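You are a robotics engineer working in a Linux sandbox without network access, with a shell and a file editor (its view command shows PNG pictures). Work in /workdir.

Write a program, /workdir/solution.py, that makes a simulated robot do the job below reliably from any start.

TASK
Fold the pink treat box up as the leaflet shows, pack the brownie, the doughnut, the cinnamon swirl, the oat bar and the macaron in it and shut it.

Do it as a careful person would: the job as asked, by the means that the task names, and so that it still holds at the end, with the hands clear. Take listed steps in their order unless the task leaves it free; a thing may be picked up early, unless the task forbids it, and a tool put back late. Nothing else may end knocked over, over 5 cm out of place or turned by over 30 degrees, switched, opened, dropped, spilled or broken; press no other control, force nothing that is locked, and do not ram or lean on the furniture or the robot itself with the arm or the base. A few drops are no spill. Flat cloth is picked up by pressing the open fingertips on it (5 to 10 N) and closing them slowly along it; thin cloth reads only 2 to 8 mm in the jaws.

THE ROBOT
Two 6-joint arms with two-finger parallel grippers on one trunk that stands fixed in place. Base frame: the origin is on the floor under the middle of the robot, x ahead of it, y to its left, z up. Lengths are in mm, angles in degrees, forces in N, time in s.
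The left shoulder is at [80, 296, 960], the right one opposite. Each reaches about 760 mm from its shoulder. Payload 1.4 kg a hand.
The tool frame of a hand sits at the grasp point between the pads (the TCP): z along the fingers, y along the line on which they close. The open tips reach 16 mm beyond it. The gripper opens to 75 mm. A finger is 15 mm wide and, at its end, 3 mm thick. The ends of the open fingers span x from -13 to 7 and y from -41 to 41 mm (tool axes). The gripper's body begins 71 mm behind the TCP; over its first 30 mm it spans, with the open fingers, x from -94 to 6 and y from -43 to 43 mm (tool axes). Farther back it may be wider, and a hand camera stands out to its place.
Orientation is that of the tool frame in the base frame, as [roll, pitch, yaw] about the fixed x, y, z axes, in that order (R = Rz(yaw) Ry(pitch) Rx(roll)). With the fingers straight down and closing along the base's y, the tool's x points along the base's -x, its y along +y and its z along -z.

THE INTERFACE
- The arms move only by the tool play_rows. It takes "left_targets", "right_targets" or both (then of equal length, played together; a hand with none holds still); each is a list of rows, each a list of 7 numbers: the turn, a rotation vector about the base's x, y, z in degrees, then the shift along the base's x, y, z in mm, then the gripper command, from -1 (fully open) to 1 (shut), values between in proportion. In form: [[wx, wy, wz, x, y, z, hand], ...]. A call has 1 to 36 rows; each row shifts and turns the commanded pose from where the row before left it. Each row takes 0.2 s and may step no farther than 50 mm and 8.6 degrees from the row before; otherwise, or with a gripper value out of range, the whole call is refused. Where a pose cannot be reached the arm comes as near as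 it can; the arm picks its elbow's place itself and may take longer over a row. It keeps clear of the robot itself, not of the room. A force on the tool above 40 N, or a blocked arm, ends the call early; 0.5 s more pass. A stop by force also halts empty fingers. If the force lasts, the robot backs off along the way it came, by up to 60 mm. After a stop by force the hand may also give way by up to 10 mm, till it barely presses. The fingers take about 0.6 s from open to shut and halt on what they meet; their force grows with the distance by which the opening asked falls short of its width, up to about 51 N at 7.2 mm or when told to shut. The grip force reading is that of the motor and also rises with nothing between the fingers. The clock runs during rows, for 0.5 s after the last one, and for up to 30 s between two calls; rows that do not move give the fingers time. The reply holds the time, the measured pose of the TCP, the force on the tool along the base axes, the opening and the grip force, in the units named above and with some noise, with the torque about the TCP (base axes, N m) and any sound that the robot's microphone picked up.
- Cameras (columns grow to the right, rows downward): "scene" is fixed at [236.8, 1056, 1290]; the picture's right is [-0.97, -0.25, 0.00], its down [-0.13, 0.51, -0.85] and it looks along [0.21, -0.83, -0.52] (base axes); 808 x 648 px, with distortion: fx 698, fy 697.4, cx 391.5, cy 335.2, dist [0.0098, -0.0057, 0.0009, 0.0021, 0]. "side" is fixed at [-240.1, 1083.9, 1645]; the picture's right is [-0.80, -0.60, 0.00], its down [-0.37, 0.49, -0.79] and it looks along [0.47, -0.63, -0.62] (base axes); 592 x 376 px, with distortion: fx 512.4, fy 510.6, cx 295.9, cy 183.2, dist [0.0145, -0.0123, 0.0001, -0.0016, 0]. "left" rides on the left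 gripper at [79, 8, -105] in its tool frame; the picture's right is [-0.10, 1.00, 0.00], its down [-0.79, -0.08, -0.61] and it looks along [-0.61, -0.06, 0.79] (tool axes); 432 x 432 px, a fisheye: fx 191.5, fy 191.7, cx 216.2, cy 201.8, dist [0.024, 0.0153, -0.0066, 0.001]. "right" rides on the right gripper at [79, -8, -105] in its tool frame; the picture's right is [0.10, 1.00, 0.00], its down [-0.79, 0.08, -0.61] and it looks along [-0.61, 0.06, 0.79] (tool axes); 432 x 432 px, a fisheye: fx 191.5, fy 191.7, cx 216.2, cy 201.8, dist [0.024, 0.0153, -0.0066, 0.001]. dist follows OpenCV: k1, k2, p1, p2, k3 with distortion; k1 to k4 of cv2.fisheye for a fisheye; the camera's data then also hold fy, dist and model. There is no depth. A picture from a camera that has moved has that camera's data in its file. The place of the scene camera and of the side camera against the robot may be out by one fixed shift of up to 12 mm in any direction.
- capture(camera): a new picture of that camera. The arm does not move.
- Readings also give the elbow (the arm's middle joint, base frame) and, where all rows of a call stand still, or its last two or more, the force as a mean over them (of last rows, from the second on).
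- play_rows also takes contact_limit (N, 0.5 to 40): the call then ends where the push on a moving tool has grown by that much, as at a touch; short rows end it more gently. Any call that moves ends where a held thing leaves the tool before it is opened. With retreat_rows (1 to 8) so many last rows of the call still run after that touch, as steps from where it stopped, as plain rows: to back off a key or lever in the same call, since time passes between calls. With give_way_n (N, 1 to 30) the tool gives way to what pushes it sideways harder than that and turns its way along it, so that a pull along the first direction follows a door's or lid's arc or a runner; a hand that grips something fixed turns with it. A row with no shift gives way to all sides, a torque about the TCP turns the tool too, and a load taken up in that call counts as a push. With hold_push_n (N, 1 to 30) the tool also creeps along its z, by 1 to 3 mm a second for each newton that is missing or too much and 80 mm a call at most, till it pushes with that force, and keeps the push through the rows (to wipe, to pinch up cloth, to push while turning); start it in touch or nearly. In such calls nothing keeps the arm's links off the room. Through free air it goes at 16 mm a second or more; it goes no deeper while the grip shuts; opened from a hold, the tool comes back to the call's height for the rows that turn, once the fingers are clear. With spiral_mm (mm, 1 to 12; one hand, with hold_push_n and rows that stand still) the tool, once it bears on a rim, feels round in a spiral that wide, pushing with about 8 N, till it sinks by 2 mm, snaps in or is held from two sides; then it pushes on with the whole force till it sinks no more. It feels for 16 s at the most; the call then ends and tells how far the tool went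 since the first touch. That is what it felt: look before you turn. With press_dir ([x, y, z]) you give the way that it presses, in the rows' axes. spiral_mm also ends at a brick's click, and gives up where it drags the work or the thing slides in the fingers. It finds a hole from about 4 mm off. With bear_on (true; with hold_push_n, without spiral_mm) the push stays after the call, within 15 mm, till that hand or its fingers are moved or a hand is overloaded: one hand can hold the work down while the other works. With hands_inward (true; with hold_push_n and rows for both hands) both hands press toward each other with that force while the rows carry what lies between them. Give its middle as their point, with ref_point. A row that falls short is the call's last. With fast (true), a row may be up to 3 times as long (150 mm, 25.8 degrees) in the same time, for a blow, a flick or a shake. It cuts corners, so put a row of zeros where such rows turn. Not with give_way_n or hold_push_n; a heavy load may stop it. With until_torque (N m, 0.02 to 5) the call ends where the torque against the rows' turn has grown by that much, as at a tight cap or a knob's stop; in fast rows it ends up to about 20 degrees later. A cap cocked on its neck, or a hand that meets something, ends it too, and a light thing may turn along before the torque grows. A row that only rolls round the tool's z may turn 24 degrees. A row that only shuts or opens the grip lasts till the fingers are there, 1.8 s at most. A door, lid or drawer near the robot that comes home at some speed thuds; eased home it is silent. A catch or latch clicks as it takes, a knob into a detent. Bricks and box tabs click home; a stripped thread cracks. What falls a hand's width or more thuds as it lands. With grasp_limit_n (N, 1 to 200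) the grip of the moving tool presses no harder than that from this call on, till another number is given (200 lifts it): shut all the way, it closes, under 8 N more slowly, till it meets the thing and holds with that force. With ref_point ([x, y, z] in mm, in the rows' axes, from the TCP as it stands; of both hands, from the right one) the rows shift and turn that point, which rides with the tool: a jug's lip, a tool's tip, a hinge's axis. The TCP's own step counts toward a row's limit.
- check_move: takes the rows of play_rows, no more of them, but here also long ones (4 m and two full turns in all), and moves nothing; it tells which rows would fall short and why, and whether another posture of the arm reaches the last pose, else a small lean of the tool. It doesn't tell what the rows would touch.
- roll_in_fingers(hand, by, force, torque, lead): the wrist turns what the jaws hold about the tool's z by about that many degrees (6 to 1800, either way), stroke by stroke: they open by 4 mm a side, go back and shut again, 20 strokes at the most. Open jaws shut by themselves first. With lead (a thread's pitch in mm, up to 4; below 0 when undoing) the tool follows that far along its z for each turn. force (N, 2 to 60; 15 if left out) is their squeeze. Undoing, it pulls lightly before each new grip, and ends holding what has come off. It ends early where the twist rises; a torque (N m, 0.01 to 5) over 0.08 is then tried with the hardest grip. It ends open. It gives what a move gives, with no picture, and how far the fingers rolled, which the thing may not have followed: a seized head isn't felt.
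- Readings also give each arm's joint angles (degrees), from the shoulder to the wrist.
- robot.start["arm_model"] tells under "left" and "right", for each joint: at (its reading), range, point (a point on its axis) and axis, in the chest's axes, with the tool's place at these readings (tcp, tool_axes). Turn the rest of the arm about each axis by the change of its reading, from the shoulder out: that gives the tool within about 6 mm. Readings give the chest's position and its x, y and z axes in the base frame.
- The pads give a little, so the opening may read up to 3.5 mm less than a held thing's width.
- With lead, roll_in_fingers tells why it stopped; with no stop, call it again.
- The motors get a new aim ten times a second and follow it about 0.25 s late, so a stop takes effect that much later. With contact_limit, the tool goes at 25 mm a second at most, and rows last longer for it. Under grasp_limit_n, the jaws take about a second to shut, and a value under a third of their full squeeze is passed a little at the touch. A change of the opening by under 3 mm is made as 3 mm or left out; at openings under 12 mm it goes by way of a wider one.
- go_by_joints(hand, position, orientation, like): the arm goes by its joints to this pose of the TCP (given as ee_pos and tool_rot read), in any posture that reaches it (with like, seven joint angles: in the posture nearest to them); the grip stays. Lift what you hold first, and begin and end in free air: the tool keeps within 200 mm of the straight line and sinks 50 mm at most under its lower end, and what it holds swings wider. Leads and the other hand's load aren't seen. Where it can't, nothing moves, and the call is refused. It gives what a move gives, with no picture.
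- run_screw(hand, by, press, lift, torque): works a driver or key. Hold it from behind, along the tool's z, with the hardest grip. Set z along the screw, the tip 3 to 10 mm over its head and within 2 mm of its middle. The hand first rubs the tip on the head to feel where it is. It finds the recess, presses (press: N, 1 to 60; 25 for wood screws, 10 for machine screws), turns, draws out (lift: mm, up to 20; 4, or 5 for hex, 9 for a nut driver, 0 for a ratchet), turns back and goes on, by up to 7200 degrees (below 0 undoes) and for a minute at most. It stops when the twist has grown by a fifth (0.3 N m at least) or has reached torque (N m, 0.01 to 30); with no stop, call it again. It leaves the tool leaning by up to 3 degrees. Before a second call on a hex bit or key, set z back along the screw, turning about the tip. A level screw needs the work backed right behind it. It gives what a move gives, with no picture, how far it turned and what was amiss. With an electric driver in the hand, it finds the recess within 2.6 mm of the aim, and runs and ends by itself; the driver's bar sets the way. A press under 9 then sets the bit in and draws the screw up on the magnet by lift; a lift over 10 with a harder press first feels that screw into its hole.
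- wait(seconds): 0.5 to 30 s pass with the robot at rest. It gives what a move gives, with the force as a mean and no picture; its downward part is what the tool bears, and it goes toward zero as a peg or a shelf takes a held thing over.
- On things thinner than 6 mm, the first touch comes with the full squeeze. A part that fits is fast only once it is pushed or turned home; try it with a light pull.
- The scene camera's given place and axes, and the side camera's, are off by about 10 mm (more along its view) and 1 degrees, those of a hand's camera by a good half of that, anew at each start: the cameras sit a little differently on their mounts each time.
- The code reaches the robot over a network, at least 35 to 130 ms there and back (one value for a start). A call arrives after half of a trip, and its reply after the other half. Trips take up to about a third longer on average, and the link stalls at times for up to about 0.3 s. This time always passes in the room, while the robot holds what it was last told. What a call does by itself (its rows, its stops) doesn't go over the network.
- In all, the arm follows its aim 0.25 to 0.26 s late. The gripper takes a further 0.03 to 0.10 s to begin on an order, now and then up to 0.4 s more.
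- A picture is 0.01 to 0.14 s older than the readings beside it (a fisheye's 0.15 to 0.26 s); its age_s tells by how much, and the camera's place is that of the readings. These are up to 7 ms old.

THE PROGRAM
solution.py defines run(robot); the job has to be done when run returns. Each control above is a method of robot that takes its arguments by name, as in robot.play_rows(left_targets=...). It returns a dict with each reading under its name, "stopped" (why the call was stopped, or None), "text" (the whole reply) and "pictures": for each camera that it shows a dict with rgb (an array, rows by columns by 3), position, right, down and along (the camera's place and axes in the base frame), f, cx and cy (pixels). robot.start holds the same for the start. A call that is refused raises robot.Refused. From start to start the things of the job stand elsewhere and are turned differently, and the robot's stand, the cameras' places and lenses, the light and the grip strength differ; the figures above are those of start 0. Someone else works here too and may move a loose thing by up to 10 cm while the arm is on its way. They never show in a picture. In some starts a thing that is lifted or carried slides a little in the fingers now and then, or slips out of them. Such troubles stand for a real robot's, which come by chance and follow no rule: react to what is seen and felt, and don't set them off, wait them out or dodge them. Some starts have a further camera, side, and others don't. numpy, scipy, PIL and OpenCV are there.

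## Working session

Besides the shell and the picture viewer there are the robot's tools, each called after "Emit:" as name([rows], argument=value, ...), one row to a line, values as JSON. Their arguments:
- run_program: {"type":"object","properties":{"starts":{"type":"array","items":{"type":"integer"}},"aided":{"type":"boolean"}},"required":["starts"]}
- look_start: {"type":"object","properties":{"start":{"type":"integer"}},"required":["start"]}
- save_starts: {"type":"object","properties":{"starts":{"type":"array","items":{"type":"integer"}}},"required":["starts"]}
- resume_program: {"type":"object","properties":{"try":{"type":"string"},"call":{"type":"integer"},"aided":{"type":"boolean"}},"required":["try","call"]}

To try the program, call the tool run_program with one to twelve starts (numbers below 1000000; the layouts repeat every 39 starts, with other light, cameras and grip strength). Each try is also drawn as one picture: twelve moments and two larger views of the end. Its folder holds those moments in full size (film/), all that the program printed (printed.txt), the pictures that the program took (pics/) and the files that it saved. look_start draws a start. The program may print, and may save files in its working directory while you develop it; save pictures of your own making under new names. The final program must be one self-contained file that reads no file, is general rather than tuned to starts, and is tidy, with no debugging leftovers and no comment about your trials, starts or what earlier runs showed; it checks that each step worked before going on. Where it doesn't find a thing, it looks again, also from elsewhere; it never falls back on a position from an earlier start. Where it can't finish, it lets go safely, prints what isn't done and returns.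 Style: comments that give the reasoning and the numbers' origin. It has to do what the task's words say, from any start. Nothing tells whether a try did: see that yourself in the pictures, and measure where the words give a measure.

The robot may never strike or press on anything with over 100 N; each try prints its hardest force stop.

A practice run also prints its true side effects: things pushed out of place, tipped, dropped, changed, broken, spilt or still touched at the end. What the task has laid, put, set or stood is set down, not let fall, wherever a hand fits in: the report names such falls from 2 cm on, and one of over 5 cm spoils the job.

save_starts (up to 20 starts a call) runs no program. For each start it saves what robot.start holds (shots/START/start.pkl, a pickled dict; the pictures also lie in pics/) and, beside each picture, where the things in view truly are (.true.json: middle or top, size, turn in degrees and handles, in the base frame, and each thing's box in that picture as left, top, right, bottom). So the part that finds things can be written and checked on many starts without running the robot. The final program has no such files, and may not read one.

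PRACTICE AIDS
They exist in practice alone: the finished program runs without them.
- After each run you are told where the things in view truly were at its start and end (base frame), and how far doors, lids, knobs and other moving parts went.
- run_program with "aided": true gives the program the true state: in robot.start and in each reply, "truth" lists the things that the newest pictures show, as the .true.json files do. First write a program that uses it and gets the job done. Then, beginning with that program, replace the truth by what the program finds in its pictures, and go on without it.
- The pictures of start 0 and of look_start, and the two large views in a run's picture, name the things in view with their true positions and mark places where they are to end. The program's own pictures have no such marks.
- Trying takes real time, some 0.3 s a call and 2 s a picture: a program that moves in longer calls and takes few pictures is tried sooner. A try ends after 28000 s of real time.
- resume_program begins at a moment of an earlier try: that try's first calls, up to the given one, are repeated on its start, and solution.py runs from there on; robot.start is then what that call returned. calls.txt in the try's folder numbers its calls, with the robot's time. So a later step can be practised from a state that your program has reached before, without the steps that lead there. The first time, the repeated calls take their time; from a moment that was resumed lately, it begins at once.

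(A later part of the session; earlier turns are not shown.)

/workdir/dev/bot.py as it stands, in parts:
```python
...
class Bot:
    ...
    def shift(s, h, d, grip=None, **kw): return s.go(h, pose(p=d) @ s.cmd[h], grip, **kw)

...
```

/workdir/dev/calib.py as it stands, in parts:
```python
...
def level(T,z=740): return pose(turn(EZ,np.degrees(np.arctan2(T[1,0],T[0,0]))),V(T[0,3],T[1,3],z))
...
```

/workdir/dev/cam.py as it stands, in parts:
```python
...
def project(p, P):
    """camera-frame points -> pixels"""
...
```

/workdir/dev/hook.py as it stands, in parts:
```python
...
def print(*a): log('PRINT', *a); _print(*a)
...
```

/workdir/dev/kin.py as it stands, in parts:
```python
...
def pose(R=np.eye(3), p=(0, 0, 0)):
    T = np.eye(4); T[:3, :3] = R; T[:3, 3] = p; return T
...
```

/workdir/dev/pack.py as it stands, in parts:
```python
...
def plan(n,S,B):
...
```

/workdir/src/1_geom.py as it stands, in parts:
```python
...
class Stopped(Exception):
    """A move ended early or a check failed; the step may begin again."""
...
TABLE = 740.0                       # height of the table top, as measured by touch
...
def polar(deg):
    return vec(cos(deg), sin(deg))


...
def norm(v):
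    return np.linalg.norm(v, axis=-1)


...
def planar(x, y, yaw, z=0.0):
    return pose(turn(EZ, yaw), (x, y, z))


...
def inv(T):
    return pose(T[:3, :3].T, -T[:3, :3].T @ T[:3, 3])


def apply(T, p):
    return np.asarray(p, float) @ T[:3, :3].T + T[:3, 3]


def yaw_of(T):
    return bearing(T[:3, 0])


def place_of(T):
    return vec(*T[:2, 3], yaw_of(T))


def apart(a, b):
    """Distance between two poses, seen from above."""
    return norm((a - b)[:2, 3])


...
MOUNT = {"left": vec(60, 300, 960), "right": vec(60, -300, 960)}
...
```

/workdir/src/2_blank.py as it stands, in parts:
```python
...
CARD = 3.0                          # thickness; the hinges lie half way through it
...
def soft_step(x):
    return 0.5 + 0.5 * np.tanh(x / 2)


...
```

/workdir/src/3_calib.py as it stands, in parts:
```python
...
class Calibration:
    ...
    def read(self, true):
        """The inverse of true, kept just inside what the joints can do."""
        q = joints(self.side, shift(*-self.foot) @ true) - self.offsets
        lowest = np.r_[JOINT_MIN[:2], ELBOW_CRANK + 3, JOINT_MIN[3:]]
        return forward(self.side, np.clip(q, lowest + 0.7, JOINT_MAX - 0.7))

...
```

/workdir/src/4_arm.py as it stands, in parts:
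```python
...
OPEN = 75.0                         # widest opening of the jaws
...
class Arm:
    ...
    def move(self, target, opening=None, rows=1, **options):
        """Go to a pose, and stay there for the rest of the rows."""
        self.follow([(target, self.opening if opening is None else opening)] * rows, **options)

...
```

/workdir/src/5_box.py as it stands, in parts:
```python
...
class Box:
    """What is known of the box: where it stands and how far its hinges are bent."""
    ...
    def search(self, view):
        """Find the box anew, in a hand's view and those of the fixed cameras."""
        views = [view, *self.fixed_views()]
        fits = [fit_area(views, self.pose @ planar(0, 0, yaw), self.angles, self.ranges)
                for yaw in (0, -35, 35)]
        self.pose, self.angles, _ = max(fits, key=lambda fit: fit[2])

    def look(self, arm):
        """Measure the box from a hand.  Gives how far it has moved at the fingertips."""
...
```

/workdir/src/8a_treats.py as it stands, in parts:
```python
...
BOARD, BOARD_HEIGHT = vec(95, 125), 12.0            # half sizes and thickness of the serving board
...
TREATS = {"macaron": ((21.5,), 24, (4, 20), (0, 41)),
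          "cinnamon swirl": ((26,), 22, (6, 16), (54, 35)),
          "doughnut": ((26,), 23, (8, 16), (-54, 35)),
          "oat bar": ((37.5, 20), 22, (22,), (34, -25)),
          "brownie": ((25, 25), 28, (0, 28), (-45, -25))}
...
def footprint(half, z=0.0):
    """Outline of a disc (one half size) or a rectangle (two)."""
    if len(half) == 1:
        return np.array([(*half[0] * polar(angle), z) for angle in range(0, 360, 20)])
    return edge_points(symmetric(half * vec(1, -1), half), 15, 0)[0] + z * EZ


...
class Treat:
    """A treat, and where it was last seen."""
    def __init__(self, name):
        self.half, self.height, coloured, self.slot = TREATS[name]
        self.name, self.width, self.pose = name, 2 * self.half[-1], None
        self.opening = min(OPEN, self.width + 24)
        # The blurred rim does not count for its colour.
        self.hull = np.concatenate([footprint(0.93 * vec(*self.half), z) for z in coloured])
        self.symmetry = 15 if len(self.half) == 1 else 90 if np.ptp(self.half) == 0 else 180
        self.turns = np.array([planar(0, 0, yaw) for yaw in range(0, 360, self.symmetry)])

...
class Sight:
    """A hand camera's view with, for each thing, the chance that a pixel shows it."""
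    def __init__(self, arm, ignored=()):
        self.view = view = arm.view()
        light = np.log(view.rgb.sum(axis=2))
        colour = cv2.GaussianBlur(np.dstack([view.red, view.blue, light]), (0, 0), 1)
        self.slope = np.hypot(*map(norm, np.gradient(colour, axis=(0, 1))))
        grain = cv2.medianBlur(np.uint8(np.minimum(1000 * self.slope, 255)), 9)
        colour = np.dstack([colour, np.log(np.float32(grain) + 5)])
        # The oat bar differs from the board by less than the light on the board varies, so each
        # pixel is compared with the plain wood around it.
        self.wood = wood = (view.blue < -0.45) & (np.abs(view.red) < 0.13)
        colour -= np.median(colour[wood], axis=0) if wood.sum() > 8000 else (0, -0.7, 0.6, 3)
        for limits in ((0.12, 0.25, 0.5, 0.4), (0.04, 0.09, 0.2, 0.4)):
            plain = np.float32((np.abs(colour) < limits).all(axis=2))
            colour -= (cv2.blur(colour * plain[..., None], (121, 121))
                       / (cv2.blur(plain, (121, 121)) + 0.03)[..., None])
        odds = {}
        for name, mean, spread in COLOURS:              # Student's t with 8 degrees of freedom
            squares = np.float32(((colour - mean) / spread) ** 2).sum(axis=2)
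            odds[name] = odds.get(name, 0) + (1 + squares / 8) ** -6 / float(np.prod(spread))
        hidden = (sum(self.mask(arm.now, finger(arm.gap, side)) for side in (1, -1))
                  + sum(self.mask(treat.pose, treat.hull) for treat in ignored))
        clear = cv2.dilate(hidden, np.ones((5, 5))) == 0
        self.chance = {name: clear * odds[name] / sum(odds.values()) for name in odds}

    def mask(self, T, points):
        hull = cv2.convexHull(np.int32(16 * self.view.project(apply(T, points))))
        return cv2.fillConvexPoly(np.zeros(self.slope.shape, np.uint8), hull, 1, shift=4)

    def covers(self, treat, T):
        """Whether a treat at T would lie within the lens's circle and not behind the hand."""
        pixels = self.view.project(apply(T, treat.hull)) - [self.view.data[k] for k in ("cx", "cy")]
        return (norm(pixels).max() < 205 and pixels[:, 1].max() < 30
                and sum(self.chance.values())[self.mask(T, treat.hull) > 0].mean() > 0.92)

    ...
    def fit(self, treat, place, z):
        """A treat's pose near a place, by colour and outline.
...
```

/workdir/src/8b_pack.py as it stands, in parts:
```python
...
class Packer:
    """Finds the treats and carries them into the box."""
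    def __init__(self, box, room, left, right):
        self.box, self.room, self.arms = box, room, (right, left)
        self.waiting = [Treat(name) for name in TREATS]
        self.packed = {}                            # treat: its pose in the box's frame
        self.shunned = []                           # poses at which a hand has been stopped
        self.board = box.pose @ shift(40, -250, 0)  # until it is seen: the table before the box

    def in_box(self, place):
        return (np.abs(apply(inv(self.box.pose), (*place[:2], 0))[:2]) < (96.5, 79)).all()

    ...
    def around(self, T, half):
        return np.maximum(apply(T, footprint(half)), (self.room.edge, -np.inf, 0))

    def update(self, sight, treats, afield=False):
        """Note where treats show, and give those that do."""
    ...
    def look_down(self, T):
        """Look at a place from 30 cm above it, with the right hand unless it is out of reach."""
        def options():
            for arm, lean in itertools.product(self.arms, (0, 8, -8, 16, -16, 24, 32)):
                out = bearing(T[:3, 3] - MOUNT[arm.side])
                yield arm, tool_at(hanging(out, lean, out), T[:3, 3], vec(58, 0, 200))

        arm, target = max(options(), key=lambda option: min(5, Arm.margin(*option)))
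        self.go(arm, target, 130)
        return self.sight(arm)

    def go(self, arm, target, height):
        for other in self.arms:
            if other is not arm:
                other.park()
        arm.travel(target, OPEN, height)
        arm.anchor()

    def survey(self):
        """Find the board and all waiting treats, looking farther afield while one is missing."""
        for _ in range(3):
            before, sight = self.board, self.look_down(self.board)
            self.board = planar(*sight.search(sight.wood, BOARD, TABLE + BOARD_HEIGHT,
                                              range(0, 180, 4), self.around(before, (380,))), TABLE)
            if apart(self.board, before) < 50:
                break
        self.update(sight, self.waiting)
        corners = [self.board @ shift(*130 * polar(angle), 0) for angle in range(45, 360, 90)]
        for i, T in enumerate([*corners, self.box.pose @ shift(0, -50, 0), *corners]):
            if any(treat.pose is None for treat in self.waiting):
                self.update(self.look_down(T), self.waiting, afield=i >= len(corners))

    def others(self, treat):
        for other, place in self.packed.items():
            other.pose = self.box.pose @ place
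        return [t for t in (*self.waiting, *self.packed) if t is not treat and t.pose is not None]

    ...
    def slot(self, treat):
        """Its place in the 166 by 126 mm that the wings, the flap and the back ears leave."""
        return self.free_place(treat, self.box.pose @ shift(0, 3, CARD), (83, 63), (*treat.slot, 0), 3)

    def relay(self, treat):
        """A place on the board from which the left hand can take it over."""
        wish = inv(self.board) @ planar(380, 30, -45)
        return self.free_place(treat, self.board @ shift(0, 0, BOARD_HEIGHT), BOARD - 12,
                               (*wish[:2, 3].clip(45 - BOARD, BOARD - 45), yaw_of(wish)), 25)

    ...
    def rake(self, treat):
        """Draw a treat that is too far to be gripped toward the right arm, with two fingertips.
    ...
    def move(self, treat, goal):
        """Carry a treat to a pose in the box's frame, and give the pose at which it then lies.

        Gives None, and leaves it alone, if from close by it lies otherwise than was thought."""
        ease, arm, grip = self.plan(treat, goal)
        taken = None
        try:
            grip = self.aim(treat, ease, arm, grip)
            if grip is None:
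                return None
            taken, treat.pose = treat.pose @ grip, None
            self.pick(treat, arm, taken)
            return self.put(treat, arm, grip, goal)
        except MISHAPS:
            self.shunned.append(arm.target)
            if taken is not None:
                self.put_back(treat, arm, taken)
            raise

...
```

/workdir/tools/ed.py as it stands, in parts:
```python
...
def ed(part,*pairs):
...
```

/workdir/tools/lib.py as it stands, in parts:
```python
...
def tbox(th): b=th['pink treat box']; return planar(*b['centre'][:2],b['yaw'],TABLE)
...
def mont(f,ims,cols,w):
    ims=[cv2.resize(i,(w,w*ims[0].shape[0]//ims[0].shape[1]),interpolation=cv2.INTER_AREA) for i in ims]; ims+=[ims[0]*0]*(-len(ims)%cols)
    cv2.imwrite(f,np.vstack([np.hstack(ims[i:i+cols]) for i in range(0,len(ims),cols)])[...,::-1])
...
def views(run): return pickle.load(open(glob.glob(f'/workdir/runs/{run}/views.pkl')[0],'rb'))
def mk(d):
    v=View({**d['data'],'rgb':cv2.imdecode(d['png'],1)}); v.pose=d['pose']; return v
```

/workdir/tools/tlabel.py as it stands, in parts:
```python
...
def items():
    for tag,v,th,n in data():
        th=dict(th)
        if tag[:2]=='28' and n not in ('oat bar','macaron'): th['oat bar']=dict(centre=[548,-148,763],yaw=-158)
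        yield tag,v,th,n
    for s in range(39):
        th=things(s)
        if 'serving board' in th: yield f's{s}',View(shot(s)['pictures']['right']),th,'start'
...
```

View /workdir/runs/110_start63/film.png

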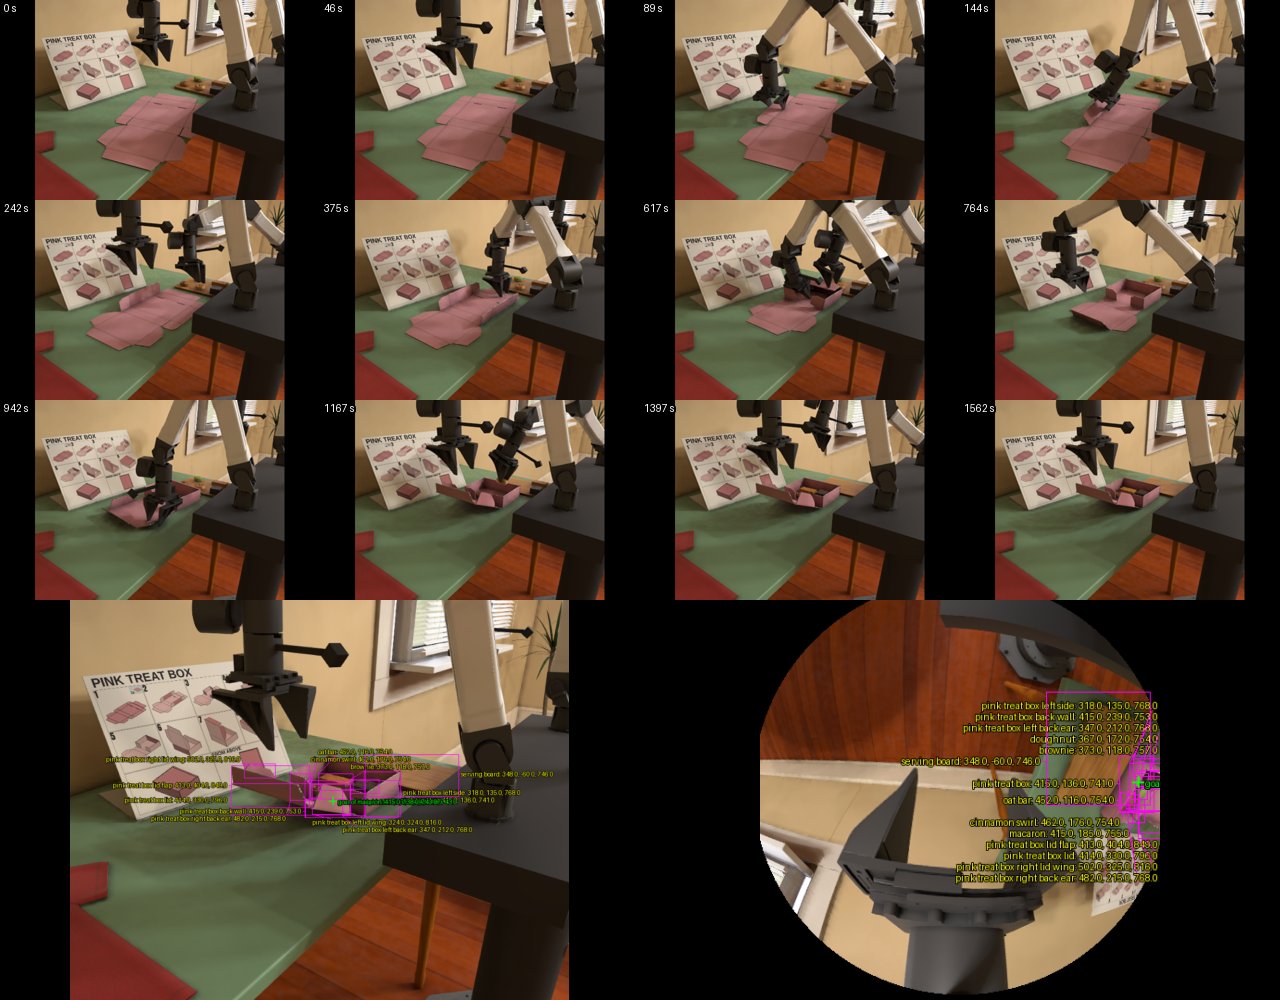

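```bash
cd /workdir; cat tools/lib.py; sed -n 76,121p src/2_blank.py; tools/lg 110_start63 18 | cut -c1-160 | head -30; ls runs/110_start63/pics 2>/dev/null | head -3; ls runs/*/views.pkl | tail -40 | tr '\n' ' '
```

```text
import glob,pickle,json,sys,time
for f in sorted(glob.glob('/workdir/src/*.py')): exec(compile(open(f).read(),f,'exec'))
np.set_printoptions(precision=1,suppress=True,linewidth=200)
TN={n:'pink treat box '+{'flap':'lid flap','left wing':'left lid wing','right wing':'right lid wing'}.get(n,n) for n in PANELS}
def things(s):
    th={}
    for f in glob.glob(f'/workdir/shots/{s}/pics/*.true.json'):
        for t in json.load(open(f))['things']: th[t['name']]=t
    return th
def shot(s): return pickle.load(open(f'/workdir/shots/{s}/start.pkl','rb'))
def tbox(th): b=th['pink treat box']; return planar(*b['centre'][:2],b['yaw'],TABLE)
def tang(th): return {n:(th[TN[n]]['now'] if TN[n] in th and abs(th[TN[n]]['now'])>1.5 else 0.) for n in PANELS}
def xyw(T): return vec(T[0,3],T[1,3],yaw_of(T))
def overlay(v,box,ang,z=1):
    im=np.ascontiguousarray(v.data['rgb']).copy(); c,_=cv2.findContours(v.silhouette(box,ang),cv2.RETR_LIST,cv2.CHAIN_APPROX_NONE); cv2.drawContours(im,c,-1,(0,0,255),1); return im
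def mont(f,ims,cols,w):
    ims=[cv2.resize(i,(w,w*ims[0].shape[0]//ims[0].shape[1]),interpolation=cv2.INTER_AREA) for i in ims]; ims+=[ims[0]*0]*(-len(ims)%cols)
    cv2.imwrite(f,np.vstack([np.hstack(ims[i:i+cols]) for i in range(0,len(ims),cols)])[...,::-1])
def label(v): return np.uint8(np.dstack([v.pink,v.ground,v.pink*0])*255)
V=vec
CAL={1:{'left':V(-0.29, -0.16, 0.25, 0.0, 1.06, -0.98, -0.48, -0.03, 0.41, 5.33, -1.4, -4.26, 0.05, -0.11, -0.08),'right':V(0.9, -0.6, 0.63, -0.38, -1.52, 2.24, 3.49, -4.17, -3.51, 6.82, -5.03, -0.53, 0.03, 0.0, 0.17)},
4:{'left':V(-0.45, -0.1, -0.22, -1.3, 1.3, -1.71, -7.56, 0.64, -0.12, -1.03, -3.6, 0.42, 0.06, 0.11, 0.11),'right':V(-0.78, 1.54, -1.43, 2.51, -0.25, -2.42, 3.69, -0.45, -2.16, -7.26, -1.07, -1.26, -0.22, -0.33, -0.27)},
33:{'left':V(-0.17, -0.33, 0.2, 0.72, -0.9, 1.57, 3.13, 2.09, -1.7, 0.66, -3.6, -2.79, -0.41, -0.39, -0.11),'right':V(-1.2, 1.34, -0.68, 1.27, 1.47, -1.76, 5.58, -1.87, -3.85, -3.11, 6.03, -6.93, 1.12, 0.17, -0.03)}}
def oldview(p,k):
    v=View(p); h=p['cam']; x=CAL[k][h]; m=p['meas'][h]
    v.tool=shift(*x[6:9])@forward(h,joints(h,m)+x[:6]); v.pose=v.tool@shift(*x[9:12])@inv(m)@v.pose@pose(turn(x[12:15])); return v
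def matches(v,B,A,z=1.5,reach=3):
    im=cv2.resize(np.ascontiguousarray(v.data['rgb']),None,fx=z,fy=z,interpolation=cv2.INTER_CUBIC); pts,tg,n=v.match_outline(B,A,reach)
    for nm,T in v.faces(B,A):
        for u in v.project(apply(T,EDGES[nm][0][::2])): cv2.circle(im,tuple(np.int32(16*((u+.5)*z-.5))),8,(255,255,0),-1,cv2.LINE_AA,4)
    for u in tg: cv2.circle(im,tuple(np.int32(16*((u+.5)*z-.5))),20,(0,0,255),-1,cv2.LINE_AA,4)
    return im
def views(run): return pickle.load(open(glob.glob(f'/workdir/runs/{run}/views.pkl')[0],'rb'))
def mk(d):
    v=View({**d['data'],'rgb':cv2.imdecode(d['png'],1)}); v.pose=d['pose']; return v
class View:
    """A picture with its camera's pose, labelled by colour."""

    def __init__(self, picture, food=False):
        self.data = picture
        u, _, vt = np.linalg.svd(np.column_stack([picture[k] for k in ("right", "down", "along")]))
        self.pose = pose(u @ vt, picture["position"])
        # Log colour ratios do not change with the light.  Taken relative to the card, which is
        # the one large thing near (0.42, 0), they lose the camera's colour cast as well.
        rgb = cv2.GaussianBlur(np.float32(picture["rgb"]), (0, 0), 0.7) + 2
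        red, blue = np.log(rgb[..., 0] / rgb[..., 1]), np.log(rgb[..., 2] / rgb[..., 1])
        card = (red > 0.25) & (red < 0.65) & (np.abs(blue) < 0.18) & (rgb[..., 0] > 90)
        red0, blue0, light0 = ([np.median(a[card]) for a in (red, blue, rgb[..., 0])]
                               if card.sum() > 200 else (0.42, 0.0, 180.0))
        self.rgb, self.red, self.blue = rgb / light0, red - red0, blue - blue0
        light = np.log(self.rgb.max(axis=2))
        self.pink = (soft_step((self.red + 0.2) / 0.04) * soft_step((0.4 - self.red) / 0.05)
                     * soft_step((self.blue + 0.2) / 0.04) * soft_step((light + 1.1) / 0.1))
        # The ground is the green table or the brown board and floor.  The robot is grey, so it
        # counts for neither: what it hides is unknown.  So does brown once food hides the box.
        green, brown = (-0.7 - self.red - self.blue) / 0.04, (-0.5 - self.blue) / 0.04
        ground = np.minimum(green, -brown) if food else np.maximum(green, brown)
        self.ground = soft_step(ground) * soft_step((light + 1.5) / 0.1)
        self.table = self.ground * (self.red < -0.47)
        # The lid is then seen before the leaflet, whose white has to outweigh its pink drawings.
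        paper = (self.red < -0.25) * (self.blue > -0.3) * soft_step((light + 0.25) / 0.05)
        self.evidence = self.pink - np.maximum(self.ground, paper * food)

    def project(self, points):
        """Pixels of points in the base frame."""
        x, y, z = np.moveaxis(apply(inv(self.pose), points), -1, 0)
        k = self.data["dist"]
        if self.data["model"] == "fisheye":
            r = np.hypot(x, y) + 1e-9
            t = np.minimum(np.arctan2(r, z), 1.9)
            scale = t * np.polyval([*k[3::-1], 1], t * t) / r
            a, b = x * scale, y * scale
        else:
            x, y = x / np.maximum(z, 1), y / np.maximum(z, 1)
            r2 = np.minimum(x * x + y * y, 2)
            scale = np.polyval([k[4], k[1], k[0], 1], r2)
            a = x * scale + 2 * k[2] * x * y + k[3] * (r2 + 2 * x * x)
            b = y * scale + 2 * k[3] * x * y + k[2] * (r2 + 2 * y * y)
        return np.stack([self.data["cx"] + self.data["f"] * a,
                         self.data["cy"] + self.data["fy"] * b], -1)

## 110_start63
1274 == 18 pack treat 4 of 5 (call 775)
1284 treats c779 d-(?0.13) b-6,-5,0/-1(+0.86)
1289 treats c782 d-(?0.15) b-6,-4,0/2(+0.90)
1293 treats c785 d-(?0.12) b-7,-10,0/2(+0.73)
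1297 treats c788 d-(?0.11) b-7,-10,0/2(?0.62)
1301 treats c791 d-(?0.11) b-7,-10,0/2(?0.55)
1304 treats c794 d-(?0.30) b-7,-10,0/2(?0.57)
1309 treats c797 d-(?0.31) b-5,-5,0/2(+0.89)
1312 treats c800 d-(?0.12) b-7,-10,0/2(+0.73)
1317 treats c803 d-(?0.24) b-7,-10,0/2(?0.63)
1321 treats c806 d-(?0.31) b-7,-10,0/2(?0.58)
1326 m r aim+7 p-149,-148,86 e1,-1,-1 F2,1,-0 g75.1/0 | 415,136,0
1327 treats c810 d-(?0.11) b-7,-8,0/-1(+0.77)
1329 m r aim+7 p-149,-145,51 e1,1,1 F0,-0,1 g75.1/0 | 415,136,0
1330 treats c813 b-8,-8,0/-1(+0.70)
1332 m r pick+2 p-152,-146,19 e-0,0,2 F0,-1,0 g75.1/0 | 415,136,0
1336 m r pick+3 p-151,-146,19 e0,-0,1 F-0,-1,2 g42.3/5 | 415,136,0
1336 m r pick+4 p-151,-146,19 e0,-0,1 F-0,-0,3 g42.3/5 | 415,136,0
1337 m r pick+7 p-152,-146,31 e-0,-0,-1 F2,0,-2 g42.3/5 | 415,136,0
1338 m r pick+8 p-152,-146,31 e-0,-0,-1 F-0,-0,-1 g42.3/6 | 415,136,0
1340 m r pick+7 p-150,-147,95 e1,-1,-2 F1,0,-1 g42.3/4 | 415,136,0
1341 m r pick+8 p-150,-147,95 e1,-1,-2 F1,-0,-1 g42.3/5 | 415,136,0
1345 look r put+11 #106 d4 n188 a0.98 z-0.5 err -7.9,0.2,1.0
1346 m r put+13 p-48,-26,91 e-0,-2,-3 F2,3,0 g42.3/5 | 415,136,0
1349 m r put+15 p-45,-23,9 e0,-1,2 F-3,-3,1 g42.3/4 | 415,136,0
1352 m r put+16 p-44,-22,86 e1,1,-3 F-0,-1,-0 g51.3/0 | 415,136,0
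1353 DONE pack treat 4 of 5 RS=89 LS=89 RBE=85 LBE=88 RFE=90 LFE=90 FW=90 WT=88 IW=91 BW=26 RW=100 LW=97 FL=47 407,136,1 m(0,49,15/-14) c(47,40,14/-10
runs/097_start9/views.pkl runs/098_start15/views.pkl runs/099_start17/views.pkl runs/100_start41/views.pkl runs/100_start44/views.pkl runs/100_start47/views.pkl runs/100_start48/views.pkl runs/100_start51/views.pkl runs/100_start64/views.pkl runs/100_start66/views.pkl runs/100_start76/views.pkl runs/101_start41/views.pkl runs/101_start44/views.pkl runs/101_start47/views.pkl runs/101_start51/views.pkl runs/101_start64/views.pkl runs/101_start76/views.pkl runs/102_start41/views.pkl runs/103_start41/views.pkl runs/104_start41/views.pkl runs/105_start41/views.pkl runs/106_start42/views.pkl runs/106_start45/views.pkl runs/106_start46/views.pkl runs/106_start49/views.pkl runs/106_start50/views.pkl runs/106_start61/views.pkl runs/106_start72/views.pkl runs/106_start87/views.pkl runs/107_start46/views.pkl runs/108_start46/views.pkl runs/109_start46/views.pkl runs/110_start52/views.pkl runs/110_start58/views.pkl runs/110_start59/views.pkl runs/110_start60/views.pkl runs/110_start62/views.pkl runs/110_start63/views.pkl runs/110_start65/views.pkl runs/110_start68/views.pkl 
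```

```bash
cd /workdir; cat > /tmp/v.py <<'EOF'
exec(open('/workdir/tools/lib.py').read())
class FA:
    def __init__(s,v): s.v=v; s.now=shift(0,0,3000); s.gap=75
    def view(s): return s.v
COL={'brownie':(120,60,0),'doughnut':(255,160,0),'cinnamon swirl':(255,0,0),'oat bar':(255,255,0),'macaron':(0,255,0),'board':(100,100,60),'table':(0,70,0),'card':(255,150,200),'robot':(60,60,60),'unknown':(0,0,255)}
ims=[]
for r,i in (('110_start63',105),('110_start63',106),('110_start63',-1),('110_start52',None)):
    W=views(r)
    if i is None: i=[k for k,d in enumerate(W) if d['t']<1165][-1]
    d=W[i]; v=mk(d); s=Sight(FA(v)); print(r,i,d['t'],len(W))
    ims+= [v.data['rgb'], np.uint8(sum(s.chance[n][...,None]*np.array(c) for n,c in COL.items()))]
mont('/workdir/out/a.png',ims,4,400)
EOF
python3 /tmp/v.py
```

```text
110_start63 105 1265.7 107
110_start63 106 1345.2 107
110_start63 -1 1345.2 107
110_start52 103 1154.2 111
```

View /workdir/out/a.png

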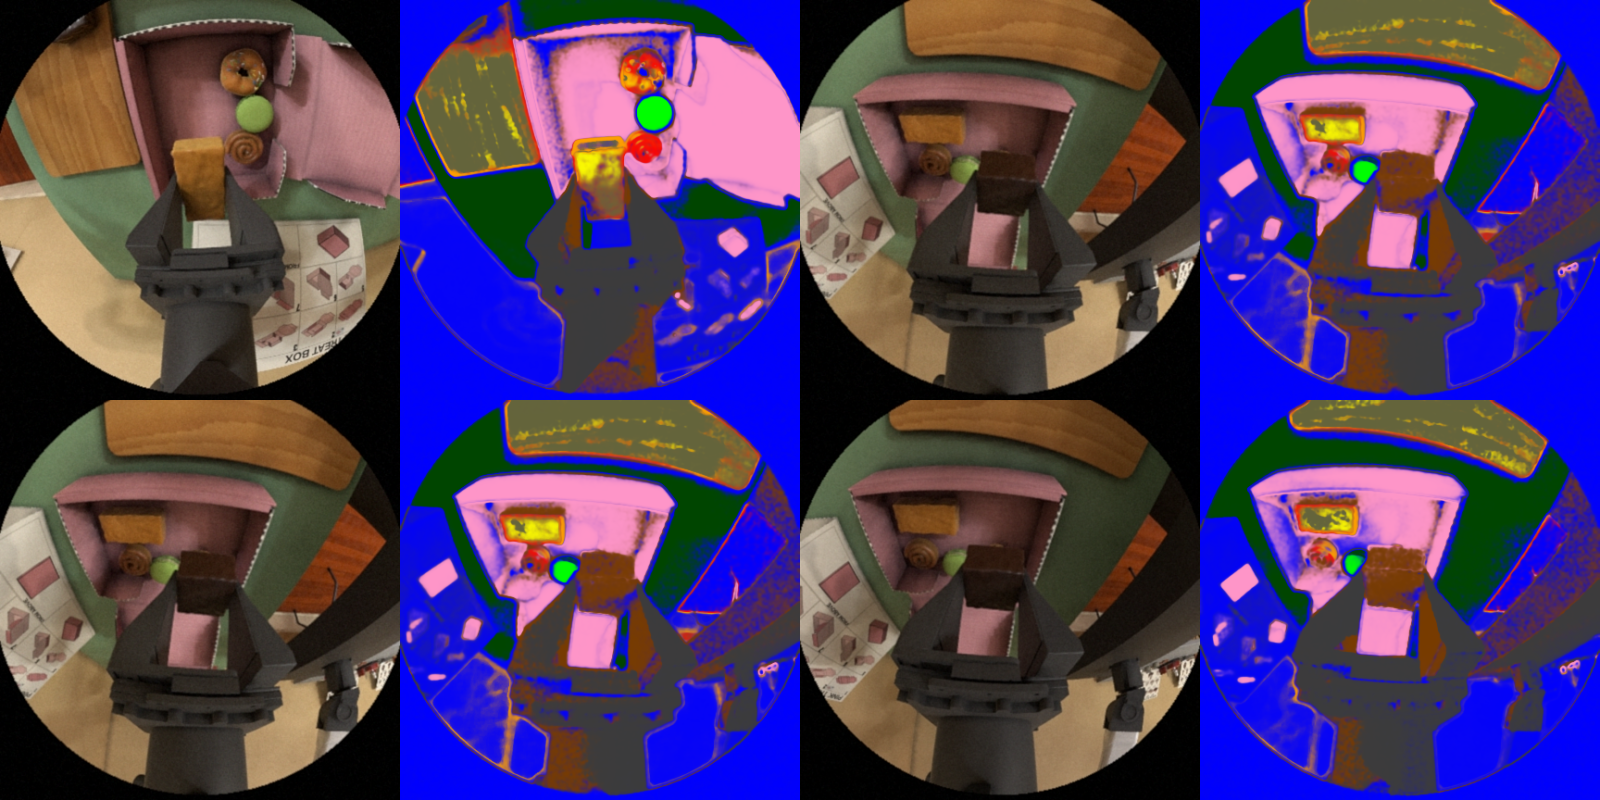

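```bash
cd /workdir; cat > /tmp/v.py <<'EOF'
exec(open('/workdir/tools/lib.py').read())
ims=[]
for r in ('110_start63','110_start52','110_start58','110_start59','110_start60','110_start62','110_start65','110_start68','106_start42','106_start45'):
    W=views(r); best=None
    for d in W[-12:]:
        tr=d['truth']
        if 'brownie' not in tr: continue
        B=d['result'][0]; c=apply(inv(B),d['pose'][:3,3])
        n=sum(abs(apply(inv(B),tr[t]['centre'])[1])<80 and tr[t]['centre'][2]<765 for t in TREATS)
        if d['result'][1]['lid']>15: continue
        k=n*100-norm(c[:2])/c[2]*60
        if best is None or k>best[0]: best=k,d,n,c
    d=best[1]; v=mk(d); print(r,best[2],best[3])
    f=soft_step((-0.27-v.blue)/0.04)
    ims+= [np.uint8(255*(v.data['rgb']/255.)**0.7), np.uint8(255*np.dstack([f,f,f]))]
mont('/workdir/out/a.png',ims,5+1,300)
EOF
python3 /tmp/v.py
```

```text
110_start63 4 [ -38.7 -130.2  186. ]
110_start52 5 [-77.9 -89.3 214.2]
110_start58 5 [ -82.1 -105.4  216.1]
110_start59 5 [-78.  -99.5 211.4]
110_start60 5 [-87.9 -95.6 213.5]
110_start62 5 [-80.7 -93.  212.8]
110_start65 5 [-86.  -89.  216.6]
110_start68 5 [-83.4 -97.8 218.6]
106_start42 5 [-80.9 -99.5 214.7]
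106_start45 5 [-76.9 -93.9 212.5]
```

View /workdir/out/a.png

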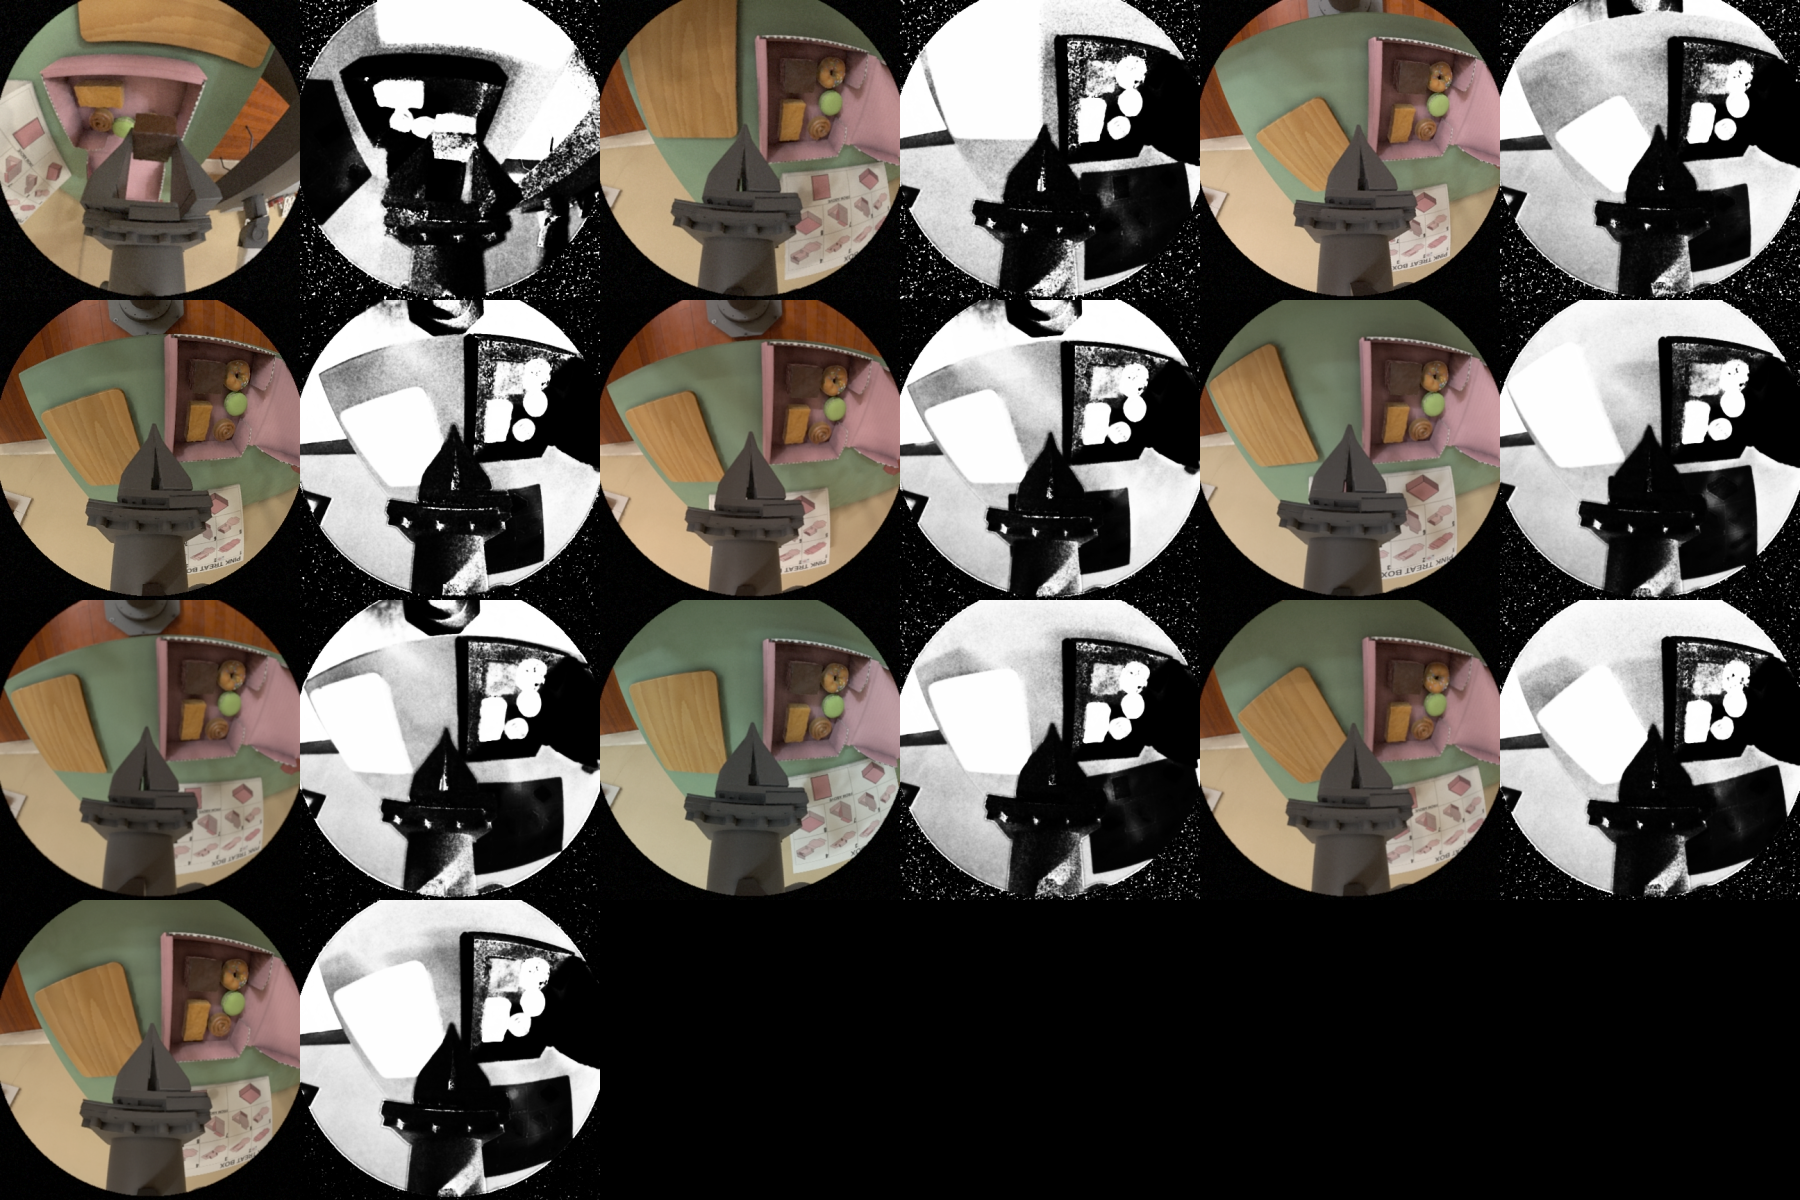

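```bash
cd /workdir; sed -i 's/f=soft_step((-0.27-v.blue)\/0.04)/f=soft_step((-0.2-cv2.GaussianBlur(v.blue+v.red,(0,0),1))\/0.04)/' /tmp/v.py; sed -i "s/,'110_start65','110_start68','106_start42','106_start45')/)/" /tmp/v.py; python3 /tmp/v.py >/dev/null
```

```text
(no output)
```

View /workdir/out/a.png

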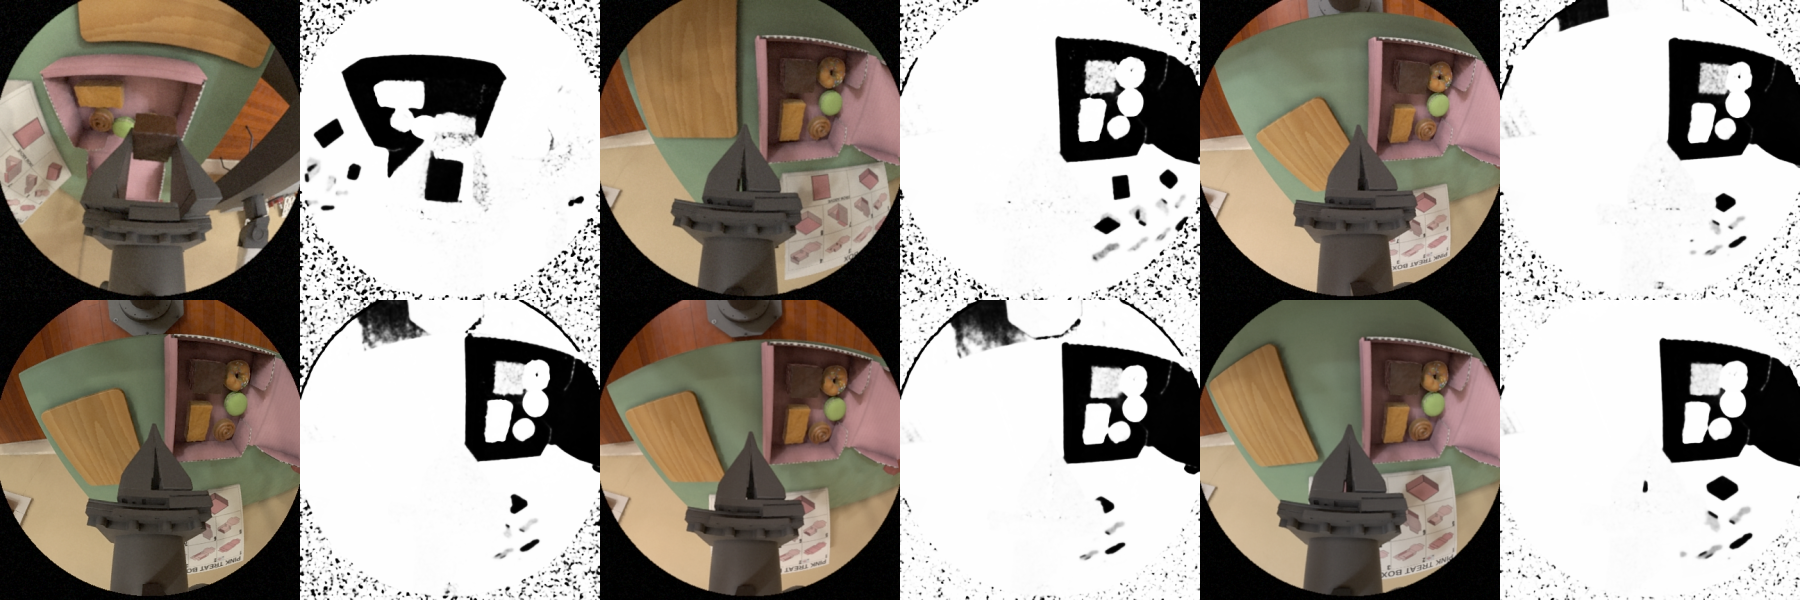

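```bash
cd /workdir; cat > /tmp/e.py <<'EOF'
exec(open('/workdir/tools/ed.py').read())
ed('8a', '''        clear = cv2.dilate(hidden, np.ones((5, 5))) == 0
        self.chance = {name: clear * odds[name] / sum(odds.values()) for name in odds}
''', '''        self.clear = cv2.dilate(hidden, np.ones((5, 5))) == 0
        self.chance = {name: self.clear * odds[name] / sum(odds.values()) for name in odds}

    def look_inside(self, box, lost):
        """Take whatever is not card in the box for the treat that was lost on its way there.

        In that shade the treats look much alike, but all are greener than the card."""
        within = self.mask(box @ shift(0, 8, 0), footprint((92, 80), 54)) * self.clear > 0
        tint = cv2.GaussianBlur(self.view.red + self.view.blue, (0, 0), 1)[within]
        food = soft_step((-0.16 - tint) / 0.04)
        for name, chance in self.chance.items():
            chance[within] = {lost: food, "card": 1 - food}.get(name, 0)
''', '''        self.opening = min(OPEN, self.width + 24)
''', '''        self.opening = OPEN                         # of the jaws, as they come down to it
''')
ed('8b', '''        self.shunned = [] ''', '''        self.taken = []                             # names of the treats gripped so far, in order
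        self.shunned = [] ''',
'''    def update(self, sight, treats, afield=False):...        return seen

    def sight(self, arm):
        return Sight(arm, [treat for treat in self.others(None) if treat in self.packed])
''', '''    def update(self, sight, treats, region=None):
        """Note where treats show, and give those that do.  Unknown ones are sought in the region."""
        seen = []
        for treat in treats:
            T, shown = treat.pose, False
            if T is not None:
                T, _, share = sight.fit(treat, place_of(T), T[2, 3])
                shown = share > 0.45 and apart(T, treat.pose) < 18
            if not shown and (T is not None or region is not None):
                place = sight.search(sight.chance[treat.name], treat.half, TABLE + 25,
                                     range(0, treat.symmetry, 15),
                                     region if T is None else self.around(treat.pose, (150,)))
                T, share, _ = sight.fit(treat, place, self.level(place))
                shown = share > (0.55 if self.in_box(place) else 0.27)
            if shown and sight.covers(treat, T):
                treat.pose = T
                treat.opening = min(OPEN, treat.width + (12 if self.in_box(T[:2, 3]) else 24))
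                seen.append(treat)
        return seen

    def sight(self, arm):
        sight = Sight(arm, [treat for treat in self.others(None) if treat in self.packed])
        sight.look_inside(self.box.pose, self.taken[-1] if self.taken else None)
        return sight
''',
'''        self.update(sight, self.waiting)
        corners =...afield=i >= len(corners))
''', '''        near, inside = self.around(self.board, BOARD + 90), self.around(self.box.pose, (90, 75))
        afield = np.r_[self.around(self.board, BOARD + 160), self.around(self.box.pose, (200,))]
        corners = [self.board @ shift(*130 * polar(angle), 0) for angle in range(45, 360, 90)]
        self.update(sight, self.waiting, near)
        for T, region in [(self.box.pose, inside), *((T, near) for T in corners),
                          *((T, afield) for T in (self.box.pose @ shift(0, -50, 0), *corners))]:
            if any(treat.pose is None for treat in self.waiting):
                self.update(self.look_down(T), self.waiting, region)
''',
'''            taken, treat.pose = treat.pose @ grip, None
''', '''            taken, treat.pose = treat.pose @ grip, None
            self.taken.append(treat.name)
''',
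'''            ready = next(...        raise Stopped(f"the {treat.name} cannot be gripped")
''', '''            # One that has slipped into the box is set down anew before any other is put beside it.
            fallen = [treat for treat in seen if self.in_box(treat.pose[:2, 3])]
            ready = next((treat for treat in fallen or seen
                          if self.plan(treat, self.slot(treat))[0] > (-9 if fallen else least)), None)
            away = {treat: norm((treat.pose[:3, 3] - MOUNT["right"])[:2]) for treat in fallen or seen}
            treat, lying = ready or min(away, key=away.get), None
            if fallen and (not ready or least < -3 or self.taken.count(treat.name) > 3):
                print(f"The {treat.name} has slipped into the box, where no fingers fit beside it.")
                lying = inv(self.box.pose) @ treat.pose
            elif ready:
                lying = self.move(treat, self.slot(treat))
            elif self.plan(treat, self.relay(treat))[0] > least:
                self.move(treat, self.relay(treat))
            elif away[treat] > 450 and treat.pose[0, 3] > self.room.edge + 140:
                self.rake(treat)
            if lying is not None:
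                self.waiting.remove(treat)
                self.packed[treat] = lying
                return
        raise Stopped(f"the {treat.name} cannot be gripped")
''')
EOF
python3 /tmp/e.py; cat tools/ed.py; sed -n 250,271p src/2_blank.py
```

```text
import glob
def ed(part,*pairs):
    p=glob.glob(f'/workdir/src/{part}*.py')[0] if len(part)<3 else part; s=open(p).read()
    for a,b in zip(pairs[::2],pairs[1::2]):
        if '...' in a and a not in s:
            x,y=a.split('...',1); assert s.count(x)==1,(s.count(x),x); i=s.index(x); j=s.index(y,i+len(x)); s=s[:i]+b+s[j+len(y):]
        else:
            assert s.count(a)==1,(s.count(a),a); s=s.replace(a,b)
    open(p,'w').write(s)
def top_view(view, image, height, cell):
    """An image resampled on a level grid over the work area; rows are y, columns x."""
    x, y = np.meshgrid(np.arange(-100, 1000, cell), np.arange(-600, 900, cell))
    return sample(image, view.project(np.stack([x, y, np.full(x.shape, height)], -1))), x, y


def match(views, images, height, cell, outlines, yaws):
    """Where a level shape covers the most of the views' images: (x, y, yaw), and that sum."""
    grids = [top_view(view, image, height, cell) for view, image in zip(views, images)]
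    total, (_, x, y) = sum(grid[0] for grid in grids), grids[0]
    half, found = int(norm(np.concatenate(outlines)).max() / cell) + 1, []
    for yaw in yaws:
        shape = np.zeros((2 * half + 1, 2 * half + 1), np.float32)
        for outline in outlines:
            cells = apply(planar(0, 0, yaw), outline)[:, :2] / cell + half
            cv2.fillPoly(shape, [np.int32(cells.round())], 1)
        cover = cv2.filter2D(total, -1, shape, borderType=cv2.BORDER_CONSTANT)
        i = cover.argmax()
        found.append((vec(x.flat[i], y.flat[i], yaw), cover.flat[i] * cell ** 2))
    return max(found, key=lambda fit: fit[1])
```

```bash
cd /workdir; cat > /tmp/e.py <<'EOF'
exec(open('/workdir/tools/ed.py').read())
ed('8a', '''        within = self.mask(box @ shift(0, 8, 0), footprint((92, 80), 54)) * self.clear > 0
''', '''        rim = np.int32(self.view.project(apply(box @ shift(0, 8, 0), footprint((92, 80), 54))))
        within = cv2.fillPoly(np.zeros(self.clear.shape, np.uint8), [rim], 1) * self.clear > 0
''')
ed('8b', '''        self.taken = []                             # names of the treats gripped so far, in order
''', '''        self.lost = []                              # names of those that slipped, in order
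''', '''        sight.look_inside(self.box.pose, self.taken[-1] if self.taken else None)
''', '''        if self.lost:
            sight.look_inside(self.box.pose, self.lost[-1])
''', '''            self.taken.append(treat.name)
''', '', '''            if taken is not None:
''', '''            if taken is not None:
                self.lost.append(treat.name)
''', 'self.taken.count(treat.name) > 3', 'self.lost.count(treat.name) > 2',
'''        self.go(arm, target, 130)
''', '''        self.go(arm, target, 130)
        if self.in_box(T[:2, 3]):
            self.box.look(arm)
''')
EOF
python3 /tmp/e.py
cat > /tmp/v.py <<'EOF'
exec(open('/workdir/tools/lib.py').read())
class FA:
    def __init__(s,v): s.v=v; s.now=shift(0,0,3000); s.gap=75
    def view(s): return s.v
class R: edge=0
class L: pass
for r in ('110_start52','110_start58','110_start59','110_start60','110_start62','110_start65','110_start68','106_start42'):
    W=views(r); best=None
    for d in W[-12:]:
        tr=d['truth']; B=d['result'][0]; c=apply(inv(B),d['pose'][:3,3])
        n=sum(abs(apply(inv(B),tr[t]['centre'])[1])<80 and tr[t]['centre'][2]<765 for t in TREATS)
        if d['result'][1]['lid']>15: continue
        k=n*100-norm(c[:2])/c[2]*60
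        if best is None or k>best[0]: best=k,d
    d=best[1]; tr=d['truth']; v=mk(d); B=d['result'][0]; box=Box(None,B); out=[]
    for lost in TREATS:
        P=Packer(box,R,None,None); P.lost=[lost]
        for t in list(P.waiting):
            if t.name!=lost: P.waiting.remove(t); P.packed[t]=inv(tbox(tr))@planar(*tr[t.name]['centre'][:2],tr[t.name]['yaw'],TABLE+CARD)
        s=P.sight(FA(v)); t=P.waiting[0]; seen=P.update(s,[t],P.around(B,(90,75)))
        if not seen: out.append(lost[0]+'-'); continue
        e=inv(inv(tbox(tr))@planar(*tr[lost]['centre'][:2],tr[lost]['yaw'],TABLE+CARD))@inv(B)@t.pose
        out.append(f"{lost[0]}{e[0,3]:.0f},{e[1,3]:.0f}"+(f"/{(yaw_of(e)+45)%90-45:.0f}" if len(t.half)>1 else '')+f"({s.fit(t,place_of(t.pose),TABLE+CARD)[1]:.2f})")
    # none lost in the box: false positives
    P=Packer(box,R,None,None); P.packed={t:inv(tbox(tr))@planar(*tr[t.name]['centre'][:2],tr[t.name]['yaw'],TABLE+CARD) for t in P.waiting}; t=Treat('macaron'); P.waiting=[t]; P.lost=['macaron']
    s=P.sight(FA(v)); pl=s.search(s.chance['macaron'],t.half,TABLE+25,[0],P.around(B,(90,75)))
    print(r,*out,'false %.2f'%s.fit(t,pl,TABLE+CARD)[1])
EOF
python3 /tmp/v.py
```

```text
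110_start52 m0,-4(0.90) c0,-5(0.82) d-1,1(0.93) o-9,-2/-1(0.94) b- false 0.13
110_start58 m-1,-2(0.90) c-2,-6(0.78) d-0,2(0.83) o-7,-4/-3(0.93) b- false 0.16
110_start59 m1,-4(0.90) c-1,-4(0.83) d-1,1(0.85) o-6,-3/0(0.94) b- false 0.16
110_start60 m-0,-1(0.89) c0,-7(0.82) d-0,-0(0.88) o-7,-3/2(0.94) b- false 0.17
110_start62 m-2,-4(0.90) c2,-7(0.83) d2,1(0.87) o-5,-2/1(0.94) b- false 0.12
110_start65 m-1,-6(0.89) c1,-8(0.83) d1,-1(0.91) o-8,-4/-0(0.94) b- false 0.20
110_start68 m-1,-3(0.89) c-1,-6(0.83) d-0,-0(0.91) o-5,-1/2(0.94) b- false 0.15
106_start42 m-5,0(0.90) c4,3(0.82) d-0,1(0.88) o7,4/0(0.94) b- false 0.19
```

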